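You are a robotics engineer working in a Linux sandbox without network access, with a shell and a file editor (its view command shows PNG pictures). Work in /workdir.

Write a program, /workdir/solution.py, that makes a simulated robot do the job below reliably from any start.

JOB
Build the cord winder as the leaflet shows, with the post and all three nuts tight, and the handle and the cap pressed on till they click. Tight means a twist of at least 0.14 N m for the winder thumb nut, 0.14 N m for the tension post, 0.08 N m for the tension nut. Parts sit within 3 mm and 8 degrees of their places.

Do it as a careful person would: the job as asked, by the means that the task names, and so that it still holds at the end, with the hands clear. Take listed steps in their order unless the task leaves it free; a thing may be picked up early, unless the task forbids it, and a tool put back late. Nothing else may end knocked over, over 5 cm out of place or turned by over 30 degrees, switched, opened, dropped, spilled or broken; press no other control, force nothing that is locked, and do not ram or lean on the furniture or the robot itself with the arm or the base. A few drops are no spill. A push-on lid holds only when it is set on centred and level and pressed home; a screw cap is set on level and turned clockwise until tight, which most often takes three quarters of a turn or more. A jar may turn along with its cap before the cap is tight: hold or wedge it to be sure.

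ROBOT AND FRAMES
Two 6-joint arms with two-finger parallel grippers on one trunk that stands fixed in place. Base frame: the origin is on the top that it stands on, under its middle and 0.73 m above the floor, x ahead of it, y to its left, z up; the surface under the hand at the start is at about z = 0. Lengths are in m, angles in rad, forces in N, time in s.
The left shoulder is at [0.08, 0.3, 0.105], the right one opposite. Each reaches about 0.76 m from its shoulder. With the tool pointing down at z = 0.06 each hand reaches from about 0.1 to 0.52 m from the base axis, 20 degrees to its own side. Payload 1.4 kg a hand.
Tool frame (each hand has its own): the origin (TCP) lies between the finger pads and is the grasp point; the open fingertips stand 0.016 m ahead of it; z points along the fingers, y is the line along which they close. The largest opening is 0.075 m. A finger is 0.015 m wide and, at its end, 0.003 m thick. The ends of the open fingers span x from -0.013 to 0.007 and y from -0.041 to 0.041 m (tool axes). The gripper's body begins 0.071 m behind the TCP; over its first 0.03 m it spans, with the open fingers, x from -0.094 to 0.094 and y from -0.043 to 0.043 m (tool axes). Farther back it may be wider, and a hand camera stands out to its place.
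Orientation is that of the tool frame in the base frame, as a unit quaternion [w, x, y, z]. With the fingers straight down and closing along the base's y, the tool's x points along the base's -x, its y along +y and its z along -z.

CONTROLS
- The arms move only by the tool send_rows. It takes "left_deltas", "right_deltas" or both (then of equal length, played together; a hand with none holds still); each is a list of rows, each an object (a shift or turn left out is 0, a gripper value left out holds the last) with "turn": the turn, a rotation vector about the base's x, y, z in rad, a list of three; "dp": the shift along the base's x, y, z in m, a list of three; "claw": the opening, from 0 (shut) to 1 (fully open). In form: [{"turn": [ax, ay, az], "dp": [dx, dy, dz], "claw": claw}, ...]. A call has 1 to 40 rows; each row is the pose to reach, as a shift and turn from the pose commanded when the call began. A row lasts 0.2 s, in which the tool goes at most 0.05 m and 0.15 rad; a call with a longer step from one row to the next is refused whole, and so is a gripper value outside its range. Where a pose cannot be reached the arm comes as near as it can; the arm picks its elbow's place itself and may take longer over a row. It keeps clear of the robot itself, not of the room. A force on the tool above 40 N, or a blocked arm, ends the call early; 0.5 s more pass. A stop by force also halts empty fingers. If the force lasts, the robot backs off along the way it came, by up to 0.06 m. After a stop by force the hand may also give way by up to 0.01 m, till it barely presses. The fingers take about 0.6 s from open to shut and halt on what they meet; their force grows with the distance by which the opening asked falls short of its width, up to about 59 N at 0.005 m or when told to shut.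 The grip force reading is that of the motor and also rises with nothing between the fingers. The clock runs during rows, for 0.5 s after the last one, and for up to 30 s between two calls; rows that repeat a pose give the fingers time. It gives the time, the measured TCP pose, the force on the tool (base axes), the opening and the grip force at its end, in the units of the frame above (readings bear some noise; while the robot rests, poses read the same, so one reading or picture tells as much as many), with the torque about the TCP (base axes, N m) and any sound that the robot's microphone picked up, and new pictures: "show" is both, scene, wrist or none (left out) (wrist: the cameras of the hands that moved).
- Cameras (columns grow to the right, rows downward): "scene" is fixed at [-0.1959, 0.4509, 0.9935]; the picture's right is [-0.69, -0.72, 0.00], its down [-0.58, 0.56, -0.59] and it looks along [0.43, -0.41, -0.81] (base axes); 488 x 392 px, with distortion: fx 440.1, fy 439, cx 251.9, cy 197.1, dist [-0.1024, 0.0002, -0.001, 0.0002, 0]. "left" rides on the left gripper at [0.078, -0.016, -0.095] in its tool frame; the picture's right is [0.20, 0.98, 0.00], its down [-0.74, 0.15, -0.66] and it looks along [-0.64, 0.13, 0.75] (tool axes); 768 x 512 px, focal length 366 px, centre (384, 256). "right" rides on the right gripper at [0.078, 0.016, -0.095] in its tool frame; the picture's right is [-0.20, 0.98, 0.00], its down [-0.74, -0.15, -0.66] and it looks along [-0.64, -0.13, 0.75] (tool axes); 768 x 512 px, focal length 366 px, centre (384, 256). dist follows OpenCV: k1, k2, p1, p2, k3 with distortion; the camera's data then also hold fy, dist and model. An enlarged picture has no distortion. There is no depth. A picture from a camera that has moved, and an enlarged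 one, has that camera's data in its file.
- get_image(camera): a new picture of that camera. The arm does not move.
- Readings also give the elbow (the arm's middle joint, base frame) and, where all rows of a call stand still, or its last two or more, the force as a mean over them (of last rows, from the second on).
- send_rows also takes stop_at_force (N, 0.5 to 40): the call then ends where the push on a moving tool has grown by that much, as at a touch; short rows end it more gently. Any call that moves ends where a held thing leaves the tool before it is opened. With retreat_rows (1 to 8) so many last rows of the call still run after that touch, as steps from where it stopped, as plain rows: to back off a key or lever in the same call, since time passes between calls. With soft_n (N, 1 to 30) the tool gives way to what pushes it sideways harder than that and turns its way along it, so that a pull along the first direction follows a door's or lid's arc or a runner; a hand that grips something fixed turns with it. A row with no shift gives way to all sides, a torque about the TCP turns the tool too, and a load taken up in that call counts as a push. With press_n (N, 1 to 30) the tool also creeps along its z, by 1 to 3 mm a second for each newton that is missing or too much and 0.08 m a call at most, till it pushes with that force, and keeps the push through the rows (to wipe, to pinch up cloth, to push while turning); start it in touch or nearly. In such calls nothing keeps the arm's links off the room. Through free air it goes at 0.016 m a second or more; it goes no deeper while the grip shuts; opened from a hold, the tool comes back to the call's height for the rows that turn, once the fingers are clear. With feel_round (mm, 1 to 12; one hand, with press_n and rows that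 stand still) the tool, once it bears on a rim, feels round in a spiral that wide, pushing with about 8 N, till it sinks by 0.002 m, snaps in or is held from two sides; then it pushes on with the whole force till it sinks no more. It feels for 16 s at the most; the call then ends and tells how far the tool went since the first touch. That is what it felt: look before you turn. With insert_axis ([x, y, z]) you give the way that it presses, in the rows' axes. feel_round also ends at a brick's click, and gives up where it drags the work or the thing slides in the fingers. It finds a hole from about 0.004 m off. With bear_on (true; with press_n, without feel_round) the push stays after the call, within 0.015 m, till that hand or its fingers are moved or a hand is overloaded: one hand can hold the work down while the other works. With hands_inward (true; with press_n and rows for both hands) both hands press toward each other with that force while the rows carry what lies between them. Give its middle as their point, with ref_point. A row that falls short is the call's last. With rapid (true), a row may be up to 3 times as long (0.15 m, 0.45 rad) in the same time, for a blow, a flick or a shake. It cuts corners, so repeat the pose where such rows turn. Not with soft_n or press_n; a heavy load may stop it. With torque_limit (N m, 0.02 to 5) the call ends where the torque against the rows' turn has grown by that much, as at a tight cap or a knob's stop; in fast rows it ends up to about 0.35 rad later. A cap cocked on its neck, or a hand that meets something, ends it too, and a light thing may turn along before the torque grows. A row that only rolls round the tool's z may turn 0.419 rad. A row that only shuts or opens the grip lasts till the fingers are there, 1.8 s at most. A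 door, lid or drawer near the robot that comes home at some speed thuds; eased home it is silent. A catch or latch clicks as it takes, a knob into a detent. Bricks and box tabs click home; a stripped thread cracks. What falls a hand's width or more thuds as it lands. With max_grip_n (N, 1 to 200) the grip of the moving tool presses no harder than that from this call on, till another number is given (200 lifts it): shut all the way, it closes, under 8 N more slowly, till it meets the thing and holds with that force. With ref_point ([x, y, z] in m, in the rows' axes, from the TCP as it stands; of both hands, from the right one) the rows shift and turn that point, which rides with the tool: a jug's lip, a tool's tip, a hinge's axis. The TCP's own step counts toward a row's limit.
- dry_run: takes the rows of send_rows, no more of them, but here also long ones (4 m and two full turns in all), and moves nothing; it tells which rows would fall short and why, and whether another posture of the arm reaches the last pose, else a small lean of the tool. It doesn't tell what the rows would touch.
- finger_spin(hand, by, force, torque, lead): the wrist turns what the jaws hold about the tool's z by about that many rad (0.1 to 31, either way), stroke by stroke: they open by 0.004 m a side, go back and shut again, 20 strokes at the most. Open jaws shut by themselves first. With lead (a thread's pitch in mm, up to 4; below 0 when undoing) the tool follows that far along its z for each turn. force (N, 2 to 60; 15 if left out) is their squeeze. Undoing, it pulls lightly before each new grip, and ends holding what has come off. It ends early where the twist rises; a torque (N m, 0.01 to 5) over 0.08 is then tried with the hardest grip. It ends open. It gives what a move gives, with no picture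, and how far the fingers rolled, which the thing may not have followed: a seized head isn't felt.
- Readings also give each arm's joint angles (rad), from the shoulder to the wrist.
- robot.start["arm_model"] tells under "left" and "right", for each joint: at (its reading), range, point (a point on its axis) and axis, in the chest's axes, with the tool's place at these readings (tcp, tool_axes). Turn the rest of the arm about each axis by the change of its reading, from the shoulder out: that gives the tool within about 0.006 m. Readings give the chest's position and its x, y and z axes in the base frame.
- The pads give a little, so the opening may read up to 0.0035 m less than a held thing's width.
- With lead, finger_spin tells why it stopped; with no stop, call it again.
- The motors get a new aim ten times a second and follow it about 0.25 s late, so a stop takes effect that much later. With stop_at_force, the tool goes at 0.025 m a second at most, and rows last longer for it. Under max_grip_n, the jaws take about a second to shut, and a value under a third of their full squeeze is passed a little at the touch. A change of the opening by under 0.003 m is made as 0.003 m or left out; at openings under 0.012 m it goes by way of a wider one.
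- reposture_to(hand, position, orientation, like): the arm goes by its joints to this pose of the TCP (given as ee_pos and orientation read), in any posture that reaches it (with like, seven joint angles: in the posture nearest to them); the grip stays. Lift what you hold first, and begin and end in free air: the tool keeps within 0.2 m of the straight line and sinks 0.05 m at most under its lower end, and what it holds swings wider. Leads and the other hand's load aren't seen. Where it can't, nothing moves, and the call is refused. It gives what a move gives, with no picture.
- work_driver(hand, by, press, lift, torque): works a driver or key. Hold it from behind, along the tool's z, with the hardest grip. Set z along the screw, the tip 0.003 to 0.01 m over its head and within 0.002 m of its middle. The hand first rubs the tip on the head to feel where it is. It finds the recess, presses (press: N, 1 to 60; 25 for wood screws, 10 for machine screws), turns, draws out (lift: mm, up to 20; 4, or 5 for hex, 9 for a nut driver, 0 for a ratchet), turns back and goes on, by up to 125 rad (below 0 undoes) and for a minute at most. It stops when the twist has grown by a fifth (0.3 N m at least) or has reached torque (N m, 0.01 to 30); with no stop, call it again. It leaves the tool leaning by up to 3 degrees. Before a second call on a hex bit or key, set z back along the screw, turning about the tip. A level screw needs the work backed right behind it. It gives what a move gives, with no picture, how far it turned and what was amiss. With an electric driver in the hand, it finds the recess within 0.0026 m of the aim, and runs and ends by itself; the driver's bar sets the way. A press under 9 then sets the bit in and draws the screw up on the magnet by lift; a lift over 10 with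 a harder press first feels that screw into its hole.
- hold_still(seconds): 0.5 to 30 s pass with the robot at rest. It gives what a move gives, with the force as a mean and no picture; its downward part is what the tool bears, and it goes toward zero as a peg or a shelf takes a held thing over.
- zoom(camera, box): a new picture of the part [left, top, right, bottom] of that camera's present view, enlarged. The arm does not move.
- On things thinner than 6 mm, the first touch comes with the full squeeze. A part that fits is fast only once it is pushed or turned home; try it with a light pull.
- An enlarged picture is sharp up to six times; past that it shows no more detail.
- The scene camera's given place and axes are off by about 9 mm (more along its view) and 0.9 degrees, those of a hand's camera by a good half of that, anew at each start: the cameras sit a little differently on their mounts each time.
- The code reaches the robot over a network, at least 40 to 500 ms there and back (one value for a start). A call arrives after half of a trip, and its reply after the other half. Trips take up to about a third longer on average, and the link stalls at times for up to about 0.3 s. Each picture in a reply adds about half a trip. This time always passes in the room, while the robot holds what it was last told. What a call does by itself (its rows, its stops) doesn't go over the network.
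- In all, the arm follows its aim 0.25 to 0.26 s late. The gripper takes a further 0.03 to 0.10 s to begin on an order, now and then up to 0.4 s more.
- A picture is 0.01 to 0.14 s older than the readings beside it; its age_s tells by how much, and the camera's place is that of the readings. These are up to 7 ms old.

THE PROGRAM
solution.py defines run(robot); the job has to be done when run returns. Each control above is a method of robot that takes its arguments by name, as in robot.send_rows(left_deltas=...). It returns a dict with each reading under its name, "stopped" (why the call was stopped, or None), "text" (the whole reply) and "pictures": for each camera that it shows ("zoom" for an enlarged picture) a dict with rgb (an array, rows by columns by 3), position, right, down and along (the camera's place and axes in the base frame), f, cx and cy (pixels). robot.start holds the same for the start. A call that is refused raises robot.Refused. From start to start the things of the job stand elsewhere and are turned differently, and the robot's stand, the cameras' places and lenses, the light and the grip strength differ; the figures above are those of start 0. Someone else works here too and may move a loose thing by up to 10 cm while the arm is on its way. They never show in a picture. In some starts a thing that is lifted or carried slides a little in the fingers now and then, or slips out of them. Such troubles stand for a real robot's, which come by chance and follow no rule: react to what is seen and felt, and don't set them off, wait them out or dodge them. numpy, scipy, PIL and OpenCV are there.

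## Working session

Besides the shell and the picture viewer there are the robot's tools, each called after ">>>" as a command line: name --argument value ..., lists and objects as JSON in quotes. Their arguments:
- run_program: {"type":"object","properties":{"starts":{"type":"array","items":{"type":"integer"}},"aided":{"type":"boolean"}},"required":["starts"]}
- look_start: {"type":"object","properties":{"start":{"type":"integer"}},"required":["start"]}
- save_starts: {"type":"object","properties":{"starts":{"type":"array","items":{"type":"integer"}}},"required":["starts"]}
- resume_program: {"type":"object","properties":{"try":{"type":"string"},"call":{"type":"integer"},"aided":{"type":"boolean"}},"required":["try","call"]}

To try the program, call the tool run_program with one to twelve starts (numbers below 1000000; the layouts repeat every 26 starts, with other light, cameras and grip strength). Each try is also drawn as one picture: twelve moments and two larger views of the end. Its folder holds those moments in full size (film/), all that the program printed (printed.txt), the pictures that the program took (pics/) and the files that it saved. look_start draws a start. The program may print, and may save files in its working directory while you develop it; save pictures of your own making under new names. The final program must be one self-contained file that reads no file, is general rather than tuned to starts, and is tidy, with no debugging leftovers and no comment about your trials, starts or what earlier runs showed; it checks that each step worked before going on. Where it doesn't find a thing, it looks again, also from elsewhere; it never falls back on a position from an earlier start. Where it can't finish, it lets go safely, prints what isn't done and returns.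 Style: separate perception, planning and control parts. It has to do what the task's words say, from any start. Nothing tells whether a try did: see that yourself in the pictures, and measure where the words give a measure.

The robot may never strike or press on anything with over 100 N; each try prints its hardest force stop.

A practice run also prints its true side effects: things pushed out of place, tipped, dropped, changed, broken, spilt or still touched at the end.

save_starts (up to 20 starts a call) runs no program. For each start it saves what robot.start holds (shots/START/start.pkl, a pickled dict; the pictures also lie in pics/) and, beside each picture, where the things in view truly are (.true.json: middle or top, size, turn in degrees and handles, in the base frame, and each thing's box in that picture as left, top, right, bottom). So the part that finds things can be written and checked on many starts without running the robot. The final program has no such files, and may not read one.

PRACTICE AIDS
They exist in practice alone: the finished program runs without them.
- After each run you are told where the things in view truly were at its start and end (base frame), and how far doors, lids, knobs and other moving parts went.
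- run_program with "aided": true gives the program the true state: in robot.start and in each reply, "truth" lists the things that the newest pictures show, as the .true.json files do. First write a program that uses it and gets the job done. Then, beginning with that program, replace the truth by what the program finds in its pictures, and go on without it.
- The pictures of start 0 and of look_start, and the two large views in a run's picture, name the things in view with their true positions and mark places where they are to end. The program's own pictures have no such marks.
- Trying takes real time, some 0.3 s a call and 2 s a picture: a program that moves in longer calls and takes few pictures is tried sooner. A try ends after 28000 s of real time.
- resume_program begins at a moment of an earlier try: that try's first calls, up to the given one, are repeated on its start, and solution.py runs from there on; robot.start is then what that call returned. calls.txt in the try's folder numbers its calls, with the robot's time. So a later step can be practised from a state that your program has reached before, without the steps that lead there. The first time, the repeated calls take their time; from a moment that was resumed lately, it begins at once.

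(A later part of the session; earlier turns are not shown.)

```bash
cd /workdir && wc -l src/*.py && cat solution.py | head -30 && grep -n "ground_of" src/*.py
```

```text
   258 src/a_geometry.py
   192 src/b_mesh.py
   192 src/c_models.py
   215 src/d_picture.py
   206 src/e_calibration.py
   361 src/f_finding.py
   211 src/f_scanning.py
   513 src/g_planning.py
   228 src/h_control.py
   171 src/i_rig.py
   218 src/i_survey.py
   294 src/j_skills.py
   395 src/k_job.py
  3454 total
import sys; sys.path.insert(0,'/workdir/tools')
import dev; dev.one_thread(); dev.load_src(globals())
# development wrapper: logs to log.txt, prints little
import os,time,traceback,builtins,pickle
KN={'crank wheel':CRANK,'idler gear':IDLER,'reel pinion':PINION,'drive flange':DRIVE_FLANGE,'reel core':CORE,'top flange':TOP_FLANGE,'tension disc':DISC,'tension spring':SPRING,'cord guide':GUIDE,'winder thumb nut':THUMB_NUT,'idler cap':CAP,'crank handle':HANDLE,'tension post':POST,'tension nut':TENSION_NUT}
MESHES={n:m for n,m in globals().items() if isinstance(m,Mesh)}
def freeze(things): return [(t.kind.name if t.kind else next(n for n,m in MESHES.items() if m is t.mesh),np.float32(t.pose)) for t in things]
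class DEV:
    U6=np.array([1e3]*3+[1/DEG]*3); robot=None; f=None; job=None; pics=0
    def say(*a):
        if DEV.f: builtins.print('%4d'%(DEV.robot._n-1),*[np.round(x,2 if np.abs(x).max()<1 else 1) if isinstance(x,(float,np.floating,np.ndarray)) else x for x in a],file=DEV.f,flush=True)
    def view(rig,v): v.n=DEV.robot._n-1; DEV.robot.note('view',side=v.side,q=v.q,lag=v.lag,gap=v.gap,mount=v.arm.mount,errors=v.arm.errors.copy(),things=freeze(rig.room.things),plate=rig.calibration.plate)
    def note(tag,v,part=None,fit=None,**kw): DEV.robot.note(tag,view=v.n,errors=v.arm.errors.copy(),kind=part and part.kind.name,pose=part and part.pose,fit=fit and (fit.pose,fit.support,fit.visible),**kw)
    def true(arm,kind,near):
        c=[th for th in arm.reply.get('truth',[]) if KN.get(th['name']) is kind]
        return min(c,key=lambda th:np.linalg.norm(th['centre']-near)) if c else None
    def tz(hold):
        m=apply(hold.pose,hold.kind.mesh.centre); th=DEV.true(hold.arm,hold.kind,m)
        return '' if th is None else 'true z %.0f (est %.1f) tilt %d yaw %d'%(th['centre'][2]*1e3,m[2]*1e3,th['tilt'],th['yaw'])
    def gate(hold,gate,k,e0,e1,droop): DEV.say('  gate %.1f try %d droop %.1f'%(gate*1e3,k,droop*1e3),e0*1e3,e1*1e3,hold.arm.force,DEV.tz(hold))
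    def hover(hold,seat,planned): DEV.say('  hover lean %.0f gap %.1f'%(hold.grasp.lean/DEG,hold.arm.gap*1e3),difference(seat,planned)*DEV.U6,DEV.tz(hold))
    def keyed(hold,flats): DEV.say('  keyed flats %.0f flange %.0f'%(flats/DEG%60,azimuth(hold.pose[:3,0])/DEG%60),DEV.tz(hold),'pinion',[t['yaw']%60 for t in hold.arm.reply.get('truth',[]) if 'pinion' in t['name']])
    def stroke(s,hand,end): DEV.say('  stroke tw %.2f lag %.1f dz %.1f gap %.1f'%(s.arm.twist,(s.angle_of(hand,end)-end)/DEG,(s.arm.hand[2,3]-hand[2,3])*1e3,s.arm.gap*1e3),s.arm.force,DEV.tz(s.hold),s.arm.heard)
    def twisted(s,hand,a): DEV.say('   twist %.2f at %.1f lag %.1f'%(s.arm.twist,a/DEG,(s.angle_of(hand,a)-a)/DEG),s.arm.force,DEV.tz(s.hold),s.arm.heard)
    def found(scan,part,g,new):
        f=DEV.fits[part.kind]; ok=scan.bears_out(part,f.support); DEV.say('  found' if ok and new else '  reject',part.kind.name,part.middle*1e3,'tilt %.0f sup %.2f vis %.2f'%(tilt_of(part.pose)/DEG,f.support,f.visible),DEV.share,g.__name__[:4]); DEV.note('found',scan.view,part,f)
    def inspected(v,part,fits,poll):
        DEV.say(' inspect',part.kind.name,v.side,part.middle*1e3,' '.join('%.0f/z%.0f/%.2f/%.2f'%(tilt_of(v.camera@f.pose)/DEG,part.kind.bottom(v.camera@f.pose)*1e3,f.support,f.evidence/fits[0].evidence) for f in fits[:5]),'lead %.2f'%poll.result()[1] if poll.votes else 'none'); DEV.note('inspect',v,part,fits[0] if fits else None)
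    def checked(v,step,fit,miss,shown): DEV.say(' check sup %.2f vis %.2f'%(fit.support,fit.visible),miss*DEV.U6); DEV.note('check',v,Thing(step.kind.mesh,shown,step.kind),fit,step=step.name)
    def surveyed(job): DEV.say('surveyed; missing',[k.name for k in job.survey.missing()],len(job.survey.loose()),'cpu %.0f'%time.process_time())
src/f_finding.py:195:def ground_of(part, things):
src/j_skills.py:36:        below = room_below(part, grasp, taking.gap, ground_of(part, others))
src/k_job.py:54:        grasps = grasps_of(part, ground_of(part, self.room.things), awkward)
src/k_job.py:153:        rooms, ground = self.rooms(part), ground_of(part, self.room.things)
```

```bash
cd /workdir && cat src/g_planning.py
```

```text
# ======================================================================================
# Planning: free space, routes, grasps and places
# ======================================================================================

LEANS = np.array([0, 8, 16, 24, 30, 33, 36, 40, 45, 50, 56, -8, -16, -24, -32, -37, -41, -45, -52]) * DEG
CLEAR_SIGHT = unit([0, -0.38, 1])  # in a hand camera's axes: midway between the fingertips and the picture's edge


class Room:
    """The table and everything that is known to stand on it."""

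    HORIZON = 30 * MM

    def __init__(self, things=()):
        self.things = list(things)

    def without(self, *things):
        return Room(thing for thing in self.things if thing not in things)

    def of_shape(self, *meshes):
        return [thing for thing in self.things if thing.mesh in meshes]

    def put(self, mesh, *poses):
        """Let the things of one shape be those at the given poses."""
        self.things = [thing for thing in self.things if thing.mesh is not mesh] + [Thing(mesh, T) for T in poses]

    def gaps(self, centres, radii, horizon):
        """The gap between each sphere and the nearest thing, as far as a horizon."""
        gaps, radii = np.full(len(centres), horizon), np.broadcast_to(radii, len(centres))
        squares = np.einsum("ij,ij->i", centres, centres)
        for thing in self.things:
            middle, reach = thing.middle, thing.mesh.size + horizon
            near = np.flatnonzero(squares - 2 * np.einsum("ij,j->i", centres, middle) + middle @ middle < (radii + reach) ** 2)
            if len(near):
                distances = thing.mesh.distance(apply(inv(thing.pose), centres[near])) - radii[near]
                gaps[near] = np.minimum(gaps[near], distances)
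        return gaps

    def gaps_of(self, spheres):
        """For each set of spheres (x, y, z, radius), the least gap to a thing."""
        return self.gaps(spheres[..., :3].reshape(-1, 3), spheres[..., 3].ravel(), self.HORIZON).reshape(spheres.shape[:-1]).min(-1)

    def clearance(self, spheres):
        """The same, counting the table too."""
        return np.minimum(self.gaps_of(spheres), (spheres[..., 2] - spheres[..., 3]).min(-1))

    def fills(self, part):
        """Whether things take up much of the place of a part."""
        return np.mean(self.gaps(apply(part.pose, part.kind.skin[:, :3]), 0.0, MM) < -1.5 * MM) > 0.3


def placed_spheres(poses, spheres):
    centres = apply_each(poses, spheres[:, :3])
    return np.concatenate([centres, np.broadcast_to(spheres[:, 3:], (*centres.shape[:-1], 1))], -1)


def backed_off(hand, lift, draw=0.0):
    """A hand's pose raised by lift and drawn back along its fingers."""
    return shifted(hand, lift * EZ - draw * hand[..., :3, 2])


class Body:
    """One arm in the room, with its fingers at some gap and perhaps a load, given as spheres in the hand's frame."""

    LEVERS = np.array([0.45, 0.45, 0.4, 0.25, 0.2, 0.14])
    FOLDS = np.array([[-0.2, 0.12, -0.12, 0.0], [-0.62, 0.42, -0.1, 0.0]])
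    MARGIN, JOINT_MARGIN = 16 * MM, 0.04
    # The leeways that a route keeps, the most careful first, and how they have to grow with the distance from its ends.
    LEEWAYS, GROWTH = np.array([[16, 90, 10], [16, 16, 10], [4, 4, 2]]) * MM, np.array([0.15, 0.6, 0.15])

    def __init__(self, arm, room, gap, load=None):
        self.arm, self.room = arm, room
        self.spheres = hand_spheres(gap) if load is None else np.vstack([hand_spheres(gap), load])

    def spheres_at(self, q):
        links = self.arm.links(q)
        spheres = [placed_spheres(links[..., i, :, :], group) for i, group in ARM_SPHERES.items()]
        return np.concatenate([*spheres, placed_spheres(self.arm.hand(q), self.spheres)], -2)

    def clearance(self, q):
        return self.room.clearance(self.spheres_at(q))

    def leeways(self, q):
        """The gap to things, the height over the table and the distance from the arm's own limits."""
        spheres = self.spheres_at(q)
        return np.stack([self.room.gaps_of(spheres), (spheres[..., 2] - spheres[..., 3]).min(-1), self.arm.kinematics.margin(q) / 4], -1)

    def reaches(self, q):
        return self.arm.kinematics.margin(q) > self.JOINT_MARGIN

    def approach_cost(self, hands, lift, draw=0.0, needed=0.0):
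        """What it costs to come to each of the hand's poses, along the fingers by draw and then down by lift.

        It is infinite where it cannot be done."""
        way = [backed_off(hands, height) for height in (0, *np.arange(6 * MM, lift, 12 * MM), lift)]
        way += [backed_off(hands, lift, share * draw) for share in (0.5, 1) if draw]
        q = self.arm.solve(np.stack(way, 1))
        margins = self.arm.kinematics.margin(q).min(1)
        costs, able = np.full(len(hands), np.inf), margins > self.JOINT_MARGIN
        if able.any():
            able[able] = self.clearance(q[able, 0]) > needed
        if able.any():
            gaps = self.clearance(q[able, 1:]).min(1)
            tight = np.maximum(1 - gaps / (7 * MM), 0)
            costs[able] = np.where(gaps > needed, 0.1 / margins[able] + 4 * tight ** 2, np.inf)
        return costs

    def distances(self, these, those):
        return np.linalg.norm((these[:, None] - those) * self.LEVERS, axis=-1)

    def between(self, a, b):
        return np.linspace(a, b, int(np.linalg.norm((b - a) * self.LEVERS) / (12 * MM)) + 3)[1:-1]

    def shaft(self, q):
        """A posture and those straight above it, as far as the hand can rise without coming nearer to anything."""
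        shaft, least = [q], min(self.clearance(q) - 1.5 * MM, self.MARGIN)
        for top in self.arm.solve(np.array([shifted(self.arm.hand(q), lift * MM * EZ) for lift in (25, 50, 75, 110)])):
            if not self.reaches(top) or self.clearance(np.vstack([self.between(q, top), top])).min() < least:
                break
            shaft.append(top)
        return np.array(shaft)

    def stopovers(self, shaft, count):
        """Postures by which to leave a shaft: with the shoulder raised, with the arm folded, and some by chance."""
        top = shaft[-1]
        reach = max(np.linalg.norm((self.arm.hand(top)[:3, 3] - self.arm.kinematics.origin)[:2]), 0.2)
        raised = [top - np.eye(6)[1] * lift * MM / reach for lift in (45, 100, 170)]
        folded = [top + share * np.r_[0, fold - top[1:5], 0] for fold, share in zip(self.FOLDS[[0, 0, 1]], (0.45, 1, 1))]
        chance = np.random.default_rng(0).normal(0, [0.25, 0.2, 0.2, 0.3, 0.3, 0.7], (count, 6))
        return np.vstack([raised, folded, folded[-1] * (np.arange(6) < 5), np.resize([top, *raised, *folded], chance.shape) + chance])

    def route(self, start, goal, thorough=True):
        """Joint angles to pass through, the goal included, or None."""
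        shafts = [self.shaft(q) for q in (start, goal)]
        stages = [(self.LEEWAYS[0], 0)] + [(leeways, 14) for leeways in self.LEEWAYS if thorough]
        return next(filter(None, (self.connect(shafts, *stage) for stage in stages)), None)

    def connect(self, shafts, wanted, count):
        """The shortest route from the foot of one shaft to that of the other which keeps the wanted leeways, or None."""
        ends, goal = np.vstack(shafts), len(shafts[0])
        floors = self.leeways(ends) - 1.5 * MM

        def is_clear(q):
            needed = (floors + self.distances(q, ends)[..., None] * self.GROWTH).min(1)
            return (self.leeways(q) >= np.minimum(needed, wanted)).all(1)

        @functools.cache
        def is_open(a, b):
            q = self.between(nodes[a], nodes[b])
            in_shaft = a == 0 and b < goal or b == goal and goal < a < len(ends)
            return in_shaft or all(is_clear(batch).all() for batch in (q[::4], q))

        nodes = np.vstack([self.stopovers(shaft, count) for shaft in shafts])
        nodes = np.vstack([ends, nodes[is_clear(nodes)]])
        lengths = self.distances(nodes, nodes) + 30 * MM
        while (onward := dijkstra(lengths, indices=goal, return_predecessors=True)[1])[0] >= 0:
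            path = [0]
            while path[-1] != goal:
                path.append(onward[path[-1]])
            closed = next((leg for leg in zip(path, path[1:]) if not is_open(*leg)), None)
            if closed is None:
                return list(nodes[path[1:]])
            lengths[closed] = lengths[closed[::-1]] = np.inf
        return None


class Grasp:
    """A pose of the hand in a part's frame, and the width of the part between the fingers."""

    PAD, THIN = np.array([0, 0, 10 * MM]), 6 * MM
    ROOM_TO_TAKE, ROOM_TO_LEAVE, OVER_GROUND = (13 * MM, 7 * MM), 6 * MM, 1.5 * MM

    def __init__(self, kind, hand, width, cost=0.0):
        self.kind, self.hand, self.width, self.cost = kind, hand, width, cost

    @property
    def lean(self):
        """The angle between the fingers and the part's downward axis."""
        return np.pi - tilt_of(self.hand)

    @property
    def span(self):
        """The gap that open fingers need; more than the width where they stand askew to the part."""
        return self.width + 22 * MM * (abs(self.hand[2, 1]) > 0.2)

    @property
    def load(self):
        return placed_spheres(inv(self.hand), self.kind.skin)

    @property
    def key(self):
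        """The same for grasps that differ only by a turn that the part allows."""
        rows = self.hand[:3] if self.kind.sides else self.hand[2]
        return (self.width, *np.round(rows * [15, 15, 15, 300]).ravel())

    @classmethod
    def centred(cls, hand):
        """The hand's pose once the fingers have brought the part's axis midway between them."""
        pad = apply(hand, cls.PAD)
        hand = turned(hand, swing_between(hand[:3, 1], hand[:3, 1] * [1, 1, 0]), pad)
        return shifted(hand, -(pad @ hand[:3, 1]) * hand[:3, 1])

    def closed(self, hand=None):
        """The grasp once the fingers have closed from this or another pose."""
        return Grasp(self.kind, self.centred(self.hand if hand is None else hand), self.width, self.cost)


def closing_directions(part, waist, awkward):
    R = part.pose[:3, :3]
    if part.kind.sides:
        directions = [R @ heading(angle * DEG) for angle in part.kind.sides[waist]]
        return [d for d in directions if abs(d[2]) < 0.5]
    level = np.cross(R[:, 2], EZ)
    if np.linalg.norm(level) > 0.55:
        rolls = [0, 18, -18, 30, -30, 42, -42][:7 if part.kind.waists[waist, 0] < Grasp.THIN / 2 else 3]
        variants = lattice([0, 30, -30], rolls) * DEG if awkward else [(0, 0)]
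        return [rot(skew * EZ) @ rot(roll * R[:, 2]) @ unit(sign * level) for sign in (1, -1) for skew, roll in variants]
    directions = [unit(np.cross(R[:, 2], heading(angle))) for angle in full_circle(24)]
    return [d for d in directions if abs(d[2]) < 0.3]


def grasps_of(part, ground=0.0, awkward=False):
    """The ways in which the fingers fit round a part as it lies over a ground; the awkward ones turn it as they close."""
    kind, T, grasps = part.kind, part.pose, []
    back, rise = inv(T), T[2, 2]
    for waist, (radius, low, high) in enumerate(kind.waists):
        if 2 * radius < Grasp.THIN and not awkward:
            continue
        heights = [low + 6 * MM] if rise > 0.8 else [high - 6 * MM] if rise < -0.8 else np.linspace(low + 5 * MM, high - 3 * MM, 3)
        if kind.reversible and abs(rise) < 0.8:
            heights = [*heights[::2], *(kind.height - heights[::2])]
        for closing in closing_directions(part, waist, awkward):
            down = -T[:3, 2] * np.sign(rise) if abs(rise) > 0.8 else unit(closing * closing[2] - EZ)
            for lean in LEANS:
                along = rot(closing * lean) @ down
                R = np.c_[np.cross(closing, along), closing, along]
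                for height in heights:
                    hand = back @ pose(apply(T, height * EZ) - R @ Grasp.PAD, R)
                    if rise > 0.6:
                        hand = shifted(hand, max(low - apply(hand, FINGER_TIP)[:, 2].min(), 0) * EZ)
                    lowest = apply(T @ hand, FINGER_TIP)[:, 2].min() - abs(closing[2]) * (radius + 8 * MM)
                    hand = shifted(hand, max(ground + Grasp.OVER_GROUND - lowest, 0) * back[:3, 2])
                    cost = 2.0 * waist + (lean / (50 * DEG)) ** 2 + 6 * abs(closing[2]) + 4 * abs(hand[2, 1])
                    grasps.append(Grasp(kind, hand, 2 * radius, cost))
    return grasps


def room_below(part, grasp, gap, ground):
    """How far open fingers could sink from a grasp before they meet the ground or a ledge of the part."""
    tips = apply(part.pose @ grasp.hand, np.vstack([FINGER_TIP + sign * (gap / 2 + 1.5 * MM) * EY for sign in (1, -1)]))
    depths = [depth for depth in np.arange(0, 6, 0.5) * MM if part.mesh.distance(apply(inv(part.pose), tips - depth * EZ)).min() < 0]
    return min([tips[:, 2].min() - ground, *depths])


class Taking:
    """A grasp that an arm can come down on, with the gap to which it opens."""

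    LIFT, DRAW = 15 * MM, 23 * MM

    def __init__(self, arm, grasp, gap, cost):
        self.arm, self.grasp, self.gap, self.cost = arm, grasp, gap, cost


def takings_of(arm, room, part, grasps, leeway=0.0):
    """The grasps that the arm can make even if it is off to any side by a leeway, the cheapest first."""
    found, others = [], room.without(part)
    offsets = np.array([pose(leeway * heading(angle)) for angle in full_circle(6)])
    for span in {grasp.span for grasp in grasps}:
        waiting = [grasp for grasp in grasps if grasp.span == span]
        for extra, spare in enumerate(Grasp.ROOM_TO_TAKE):
            if not waiting:
                break
            gap = min(span + spare, FULL_OPENING)
            hands = part.pose @ np.array([grasp.hand for grasp in waiting])
            costs = Body(arm, others, gap).approach_cost(hands, Taking.LIFT, Taking.DRAW)
            for i in np.flatnonzero(costs < np.inf):
                if (part.mesh.distance(apply(waiting[i].hand, hand_spheres(gap)[:, :3])).min() < 1.5 * MM
                        or others.clearance(placed_spheres(hands[i], hand_spheres(waiting[i].width))) < -MM
                        or leeway and others.gaps_of(placed_spheres(offsets @ hands[i], hand_spheres(gap))).min() < 0):
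                    costs[i] = np.inf
            found += [Taking(arm, g, gap, g.cost + cost + 1.5 * extra) for g, cost in zip(waiting, costs) if cost < np.inf]
            waiting = [g for g, cost in zip(waiting, costs) if cost > 2]
    return sorted(found, key=lambda taking: taking.cost)


def shove_along(arm, room, part, ground, way):
    """The place behind a part, as a Taking, from which the shut fingers can slide it along a way; or None."""
    leans, rolls = lattice([0, 14, 26, 35, 42, 47, 52], np.arange(-105, 106, 15)).T * DEG
    hands = upright(0, 0, 0, azimuth(part.middle - arm.kinematics.origin)) @ hinged(twist(EY), -leans) @ hinged(twist(EZ), rolls)
    hands = hands @ pose(rotation=Kinematics.TOOL[:3, :3])
    spheres, forward = hand_spheres(0.0), unit(way)
    tips = placed_spheres(hands, spheres[spheres[:, 2] > 14 * MM])
    hands[:, :3, 3] = [*part.middle[:2], ground + Grasp.OVER_GROUND] - np.c_[tips[..., :2].mean(1), (tips[..., 2] - tips[..., 3]).min(1)]
    for _ in range(40):
        hands[Room([part]).gaps_of(placed_spheres(hands, spheres)) < 4 * MM, :3, 3] -= 2.5 * MM * forward
    costs = Body(arm, room, 0.0).approach_cost(hands, Taking.LIFT, Taking.DRAW) + 3 * leans + 1 - np.abs(hands[:, :3, 1] @ forward)
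    body = Body(arm, room.without(part), 0.0)
    for i in np.argsort(costs)[:np.isfinite(costs).sum()]:
        q = arm.solve(np.array([shifted(hands[i], share * way) for share in np.linspace(0, 1.1, 12)]))
        if body.reaches(q).all() and body.clearance(q).min() > -0.5 * MM:
            return Taking(arm, Grasp(part.kind, inv(part.pose) @ hands[i], 0.0), 0.0, costs[i])
    return None


class Goal:
    """Poses in which a part may be left, each with a cost, and the lift from which it has to come down on them."""

    def __init__(self, poses, costs, lift):
        self.poses, self.costs, self.lift = poses, np.broadcast_to(costs, len(poses)), lift

    def best(self, arm, room, grasp, needed=0.0):
        """The cost and the pose of the best way to leave a part so held, with a gap that is needed to other things."""
        hands = self.poses @ grasp.hand
        leans = np.pi - tilt_of(hands)
        costs = np.where(leans < 65 * DEG, self.costs + 2 * (leans / (50 * DEG)) ** 2, np.inf)
        body, least, best = Body(arm, room, grasp.width + Grasp.ROOM_TO_LEAVE), np.inf, None
        for batch in np.array_split(np.argsort(costs), len(costs) // 60 + 1):
            batch = batch[costs[batch] < least]
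            if len(batch):
                totals = costs[batch] + body.approach_cost(hands[batch], self.lift, needed=needed)
                if totals.min() < least:
                    least, best = totals.min(), self.poses[batch[totals.argmin()]]
        return least, best


def strains_at(arms, spots):
    """How hard it is for each of the arms to work at each of the spots."""
    return np.array([((np.linalg.norm((spots - arm.kinematics.origin)[:, :2], axis=1) - 0.31) / 0.14) ** 4 for arm in arms])


def ways_to_ease(room, arms, part):
    """The level shifts by which a part is free to slide to a roomier or nearer place, the best first."""
    ways = np.array([[0, 0, 0], *(length * MM * heading(angle) for angle in full_circle(24) for length in (25, 45, 65, 85))])
    poses = np.array([[shifted(part.pose, share * way) for share in np.linspace(0, 1, 12)] for way in ways])
    gaps = room.gaps_of(placed_spheres(poses, part.kind.skin))
    rolling = (1 - np.abs(unit(ways) @ part.pose[:3, 2])) * (abs(part.pose[2, 2]) < 0.5)
    around = room.gaps(part.middle + ways, 0.0, 70 * MM)
    costs = strains_at(arms, part.middle + ways).min(0) + 10 * (1 - around / (70 * MM)) ** 2
    good = (gaps.min(1) > min(gaps[0, 0], 2 * MM) - 1.5 * MM) & (costs < costs[0] - 0.5)
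    return ways[good][np.argsort((costs + 2 * rolling)[good])]


def free_spots(room, ground, arms, part, count=8):
    """Roomy places within the outline of ground points that one of the arms reaches with ease, and their costs."""
    faces = ConvexHull(ground[:, :2]).equations
    spots = lattice(np.arange(0.1, 0.62, 0.02), np.arange(-0.56, 0.57, 0.02), [8 * MM])
    spots = spots[(spots[:, :2] @ faces[:, :2].T + faces[:, 2]).max(1) < 0]
    gaps = room.gaps(spots, np.linalg.norm(part.mesh.vertices[:, :2], axis=1).max(), 70 * MM)
    costs = np.where(gaps > 14 * MM, (1 - gaps / (70 * MM)) ** 2 * 6, np.inf) + np.linalg.norm(spots - part.middle, axis=1)
    strains = strains_at(arms, spots)
    costs, chosen = costs + np.min(strains, 0), []
    ranks = costs + 2.0 * (np.max(strains, 0) > 1.5)
    while len(chosen) < count and ranks.min() < 14:
        chosen.append((spots[ranks.argmin()] * [1, 1, 0], costs[ranks.argmin()]))
        distances = np.linalg.norm(spots - spots[ranks.argmin()], axis=1)
        ranks = np.where(distances < 0.05, np.inf, ranks + 1.5 * (distances < 0.15))
    return chosen


class Layover:
    """Places on the table where a part can be left, no further from upright than it is, each with a cost."""

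    TURNS, LIFT = hinged(twist(EZ), full_circle(12)), 35 * MM

    def __init__(self, part, spots, shaky=False):
        self.kind = kind = part.kind
        most = max(tilt_of(part.pose), min(tilt_of(rest) for rest in kind.rests if not self.is_shaky(rest))) + 25 * DEG
        self.rests = [self.settled(kind, rest) for rest in kind.rests if tilt_of(rest) < most and (shaky or not self.is_shaky(rest))]
        self.places = np.array([shifted(self.TURNS, spot) for spot, _ in spots]).reshape(-1, 4, 4)
        self.costs = [np.repeat([cost + 12 * self.is_shaky(rest) for _, cost in spots], len(self.TURNS)) for rest in self.rests]

    def is_shaky(self, rest):
        return not self.kind.stands and abs(rest[2, 2]) > 0.9

    @staticmethod
    def settled(kind, T):
        """The pose on the table with its middle over the origin and, if the part is round, its axis leaning toward x."""
        if not kind.sides:
            T = turned(T, -azimuth(T[:3, 2]) * EZ)
        return kind.grounded(shifted(T, -apply(T, kind.mesh.centre)), 0.0)

    def look_ahead(self, rooms, goal_for):
        """Add to each place what it costs to take the part on from there; rooms holds the room of each arm."""
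        for rest, costs in zip(self.rests, self.costs):
            grasps = {grasp.key: grasp for grasp in grasps_of(Thing(self.kind.mesh, rest, self.kind))}.values()
            grasps = [g for g in grasps if Room().clearance(placed_spheres(rest @ g.hand, hand_spheres(g.width))) > MM]
            onward = np.full(len(costs), np.inf)
            for arm, room in rooms.items():
                ways = [(g.cost + goal_for(g).best(arm, room, g)[0], g) for g in grasps]
                for cost, g in sorted((way for way in ways if way[0] < np.inf), key=lambda way: way[0])[:10]:
                    body = Body(arm, room, min(g.width + Grasp.ROOM_TO_TAKE[0], FULL_OPENING))
                    onward = np.minimum(onward, cost + body.approach_cost(self.places @ rest @ g.hand, Taking.LIFT, Taking.DRAW, MM))
            onward = onward.reshape(-1, len(self.TURNS))
            if abs(rest[2, 2]) > 0.98 and not self.kind.sides:
                onward[:] = onward.min(1, keepdims=True)
            costs += (onward + sum(np.isinf(np.roll(onward, step, 1)) for step in (1, -1))).ravel()
        return self

    def goal_for(self, grasp):
        """The poses for a part so held: in a rest, or so near it that it drops into it."""
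        kind, closing, poses, totals = self.kind, grasp.hand[:3, 1], [np.eye(4)[None]], [[np.inf]]
        for rest, costs in zip(self.rests, self.costs):
            tilts = [tilt_of(rest), np.pi - tilt_of(rest)][:1 + kind.reversible]
            downs = [-rest[2, :3]] if kind.sides else [rot(unit(closing * [1, 1, 0]) * sign * tilt) @ -EZ for tilt in tilts
                                                       for sign in ((1, -1) if np.sin(tilt) > 0.1 else (1,))]
            for down in downs:
                lean = angle_between(down, grasp.hand[:3, 2])
                slacks = (0, 4, -4, 8, -8) if lean > 35 * DEG and not self.is_shaky(rest) else (0,)
                for slack in slacks if abs(down @ closing) < 0.2 and lean < 60 * DEG else ():
                    T = pose(rotation=rot(swing_between(rot(closing * slack * DEG) @ down, -EZ)))
                    if angle_between(T[:3, :3] @ grasp.hand[:3, 2], -EZ) < min(lean + 1e-3, 54 * DEG):
                        poses.append(self.places @ self.settled(kind, T))
                        totals.append(costs + (slack / 5) ** 2)
        return Goal(np.concatenate(poses), np.concatenate(totals), self.LIFT)


def plan_transfer(rooms, takings, goal_for):
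    """The cheapest of the takings, counting the way to leave the part; goal_for gives the Goal for a grasp."""
    best, least, known = None, np.inf, {}
    for taking in takings:
        if taking.cost >= least:
            break
        held = taking.grasp.closed()
        key = taking.arm.side, held.key
        if key not in known:
            known[key] = goal_for(held).best(taking.arm, rooms[taking.arm], held)[0]
        if taking.cost + known[key] < least:
            best, least = taking, taking.cost + known[key]
    return least, best


def plan_fetching(rooms, part, takings, goal_for, spots):
    """The first move on the way to a goal: a taking, and the layover on the table that it leads to, if one is needed."""
    plans, layover = [], None
    for moves in range(1, 5):
        cost, taking = plan_transfer(rooms, takings, goal_for)
        plans.append((cost + 2 * moves, taking, layover))
        if min(plan[0] for plan in plans) < 7 + 6 * moves or not takings or not spots or moves == 4:
            break
        layover = Layover(part, spots, shaky=True).look_ahead(rooms, goal_for)
        goal_for = layover.goal_for
    return min(plans, key=lambda plan: plan[0])


def random_postures(arm, count=28000):
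    """Joint angles with the hand well over the table and its camera looking down."""
    low, high = [-2.0, -0.7, -0.85, -1.7, -0.9, -1.95], [2.0, 1.15, 0.8, -0.08, 0.9, 1.95]
    q = np.random.default_rng(1).uniform(low, high, (count, 6))
    hands = np.concatenate([arm.hand(batch) for batch in np.array_split(q, 20)])
    return q[(hands[:, 2, 3] > 0.09) & (hands[:, 2, 3] < 0.42) & ((hands @ arm.mount)[:, 2, 2] < -0.45)]


def sharpness(view, q, points):
    """For each posture and point, the pixels to a millimetre of table; zero where the hand's camera would not see it."""
    cameras = view.arm.camera(q)
    seen = apply_each(inv(cameras), points)
    pixels = view.picture.project(seen)
    u, v = np.clip(pixels, 0, view.picture.bounds[1]).astype(int).transpose(2, 0, 1)
    clear = view.picture.contains(pixels, 20) & (seen[..., 2] > 0.05) & ~view.hand_mask(view.picture, 16)[v, u]
    distances = np.linalg.norm(seen, axis=-1)
    steepness = (cameras[:, None, 2, 3] - points[:, 2]) / distances
    return clear * (steepness > 0.45) * view.picture.f * MM / distances * np.sqrt(np.abs(steepness))


def viewing_postures(body, start, point, radius, avoid=(), axis=None):
    """Joint angles that give a near, slanting and unhindered view of a point, the best first.

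    avoid: directions not to look from. axis: a level direction along which to look, if it can be done."""
    arm = body.arm
    lean, side, roll, distances = lattice([-0.5, -0.25, 0, 0.25, 0.5, 0.8], [-0.6, -0.3, 0, 0.3, 0.6], np.linspace(-1.9, 1.9, 9),
                                          [0.19, 0.23, 0.28, 0.35]).T
    hands = upright(*point, azimuth(point - arm.kinematics.origin)) @ hinged(twist(EY), -lean) @ hinged(twist(EX), side)
    hands = hands @ hinged(twist(EZ), roll) @ pose(rotation=Kinematics.TOOL[:3, :3])
    targets = apply(arm.mount, CLEAR_SIGHT * distances[:, None])
    hands[:, :3, 3] -= np.einsum("nij,nj->ni", hands[:, :3, :3], targets)
    q = arm.solve(hands)
    able = body.reaches(q) & (hands[:, 2, 3] > 0.08)
    q, distances, directions = q[able], distances[able], unit((hands[able] @ arm.mount)[:, :3, 3] - point)
    costs = (np.arccos(directions[:, 2]) / (38 * DEG) - 1) ** 2 * 3 + 8 * np.abs(distances - 4.2 * radius)
    costs += np.linalg.norm((q - start) * Body.LEVERS, axis=1)
    for direction in avoid:
        costs += 4 * np.maximum(directions @ direction - 0.5, 0)
    if axis is not None:
        costs += 8 * np.maximum(0.55 - np.abs(directions @ axis), 0)
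    lines = point + directions[:, None] * np.linspace(radius + 12 * MM, 0.17, 12)[:, None]
    gaps = body.room.gaps(lines.reshape(-1, 3), 0.0, Room.HORIZON).reshape(-1, 12).min(1)
    return q[np.argsort(costs + 3 * np.maximum(1 - gaps / min(radius, 15 * MM), 0))]


def screwing_arcs(body, hand, axis, needed):
    """The unbroken ranges of turns about a vertical axis through which the hand can go, each as lowest and highest."""
    turns = np.arange(-6.3, 6.3, 0.05)
    q = body.arm.solve(hinged(twist(EZ, axis), turns) @ hand)
    free = body.arm.kinematics.margin(q) > 0.05
    free[free] = body.clearance(q[free]) > needed
    return [(turns[span][0], turns[span][-1]) for span, in ndimage.find_objects(ndimage.label(free)[0])]


def arc_nearest(arcs, least=40 * DEG):
    """Of the arcs that are not shorter than least, the one nearest to no turn at all, or None."""
    return min((arc for arc in arcs if arc[1] - arc[0] > least), key=lambda arc: max(arc[0], -arc[1]), default=None)


def first_reachable(body, start, postures):
    """The route to the first of the postures that is clear of everything and can be got to, or None."""
    clear = []
    for batch in np.array_split(postures, len(postures) // 60 + 1):
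        if len(batch) and len(clear) < 8:
            clear += list(batch[(body.clearance(batch) > Body.MARGIN + 4 * MM) & body.reaches(batch)])
    tries = [(q, False) for q in clear[:8]] + [(q, True) for q in clear[:1]]
    return next(filter(None, (body.route(start, *goal) for goal in tries)), None)
```

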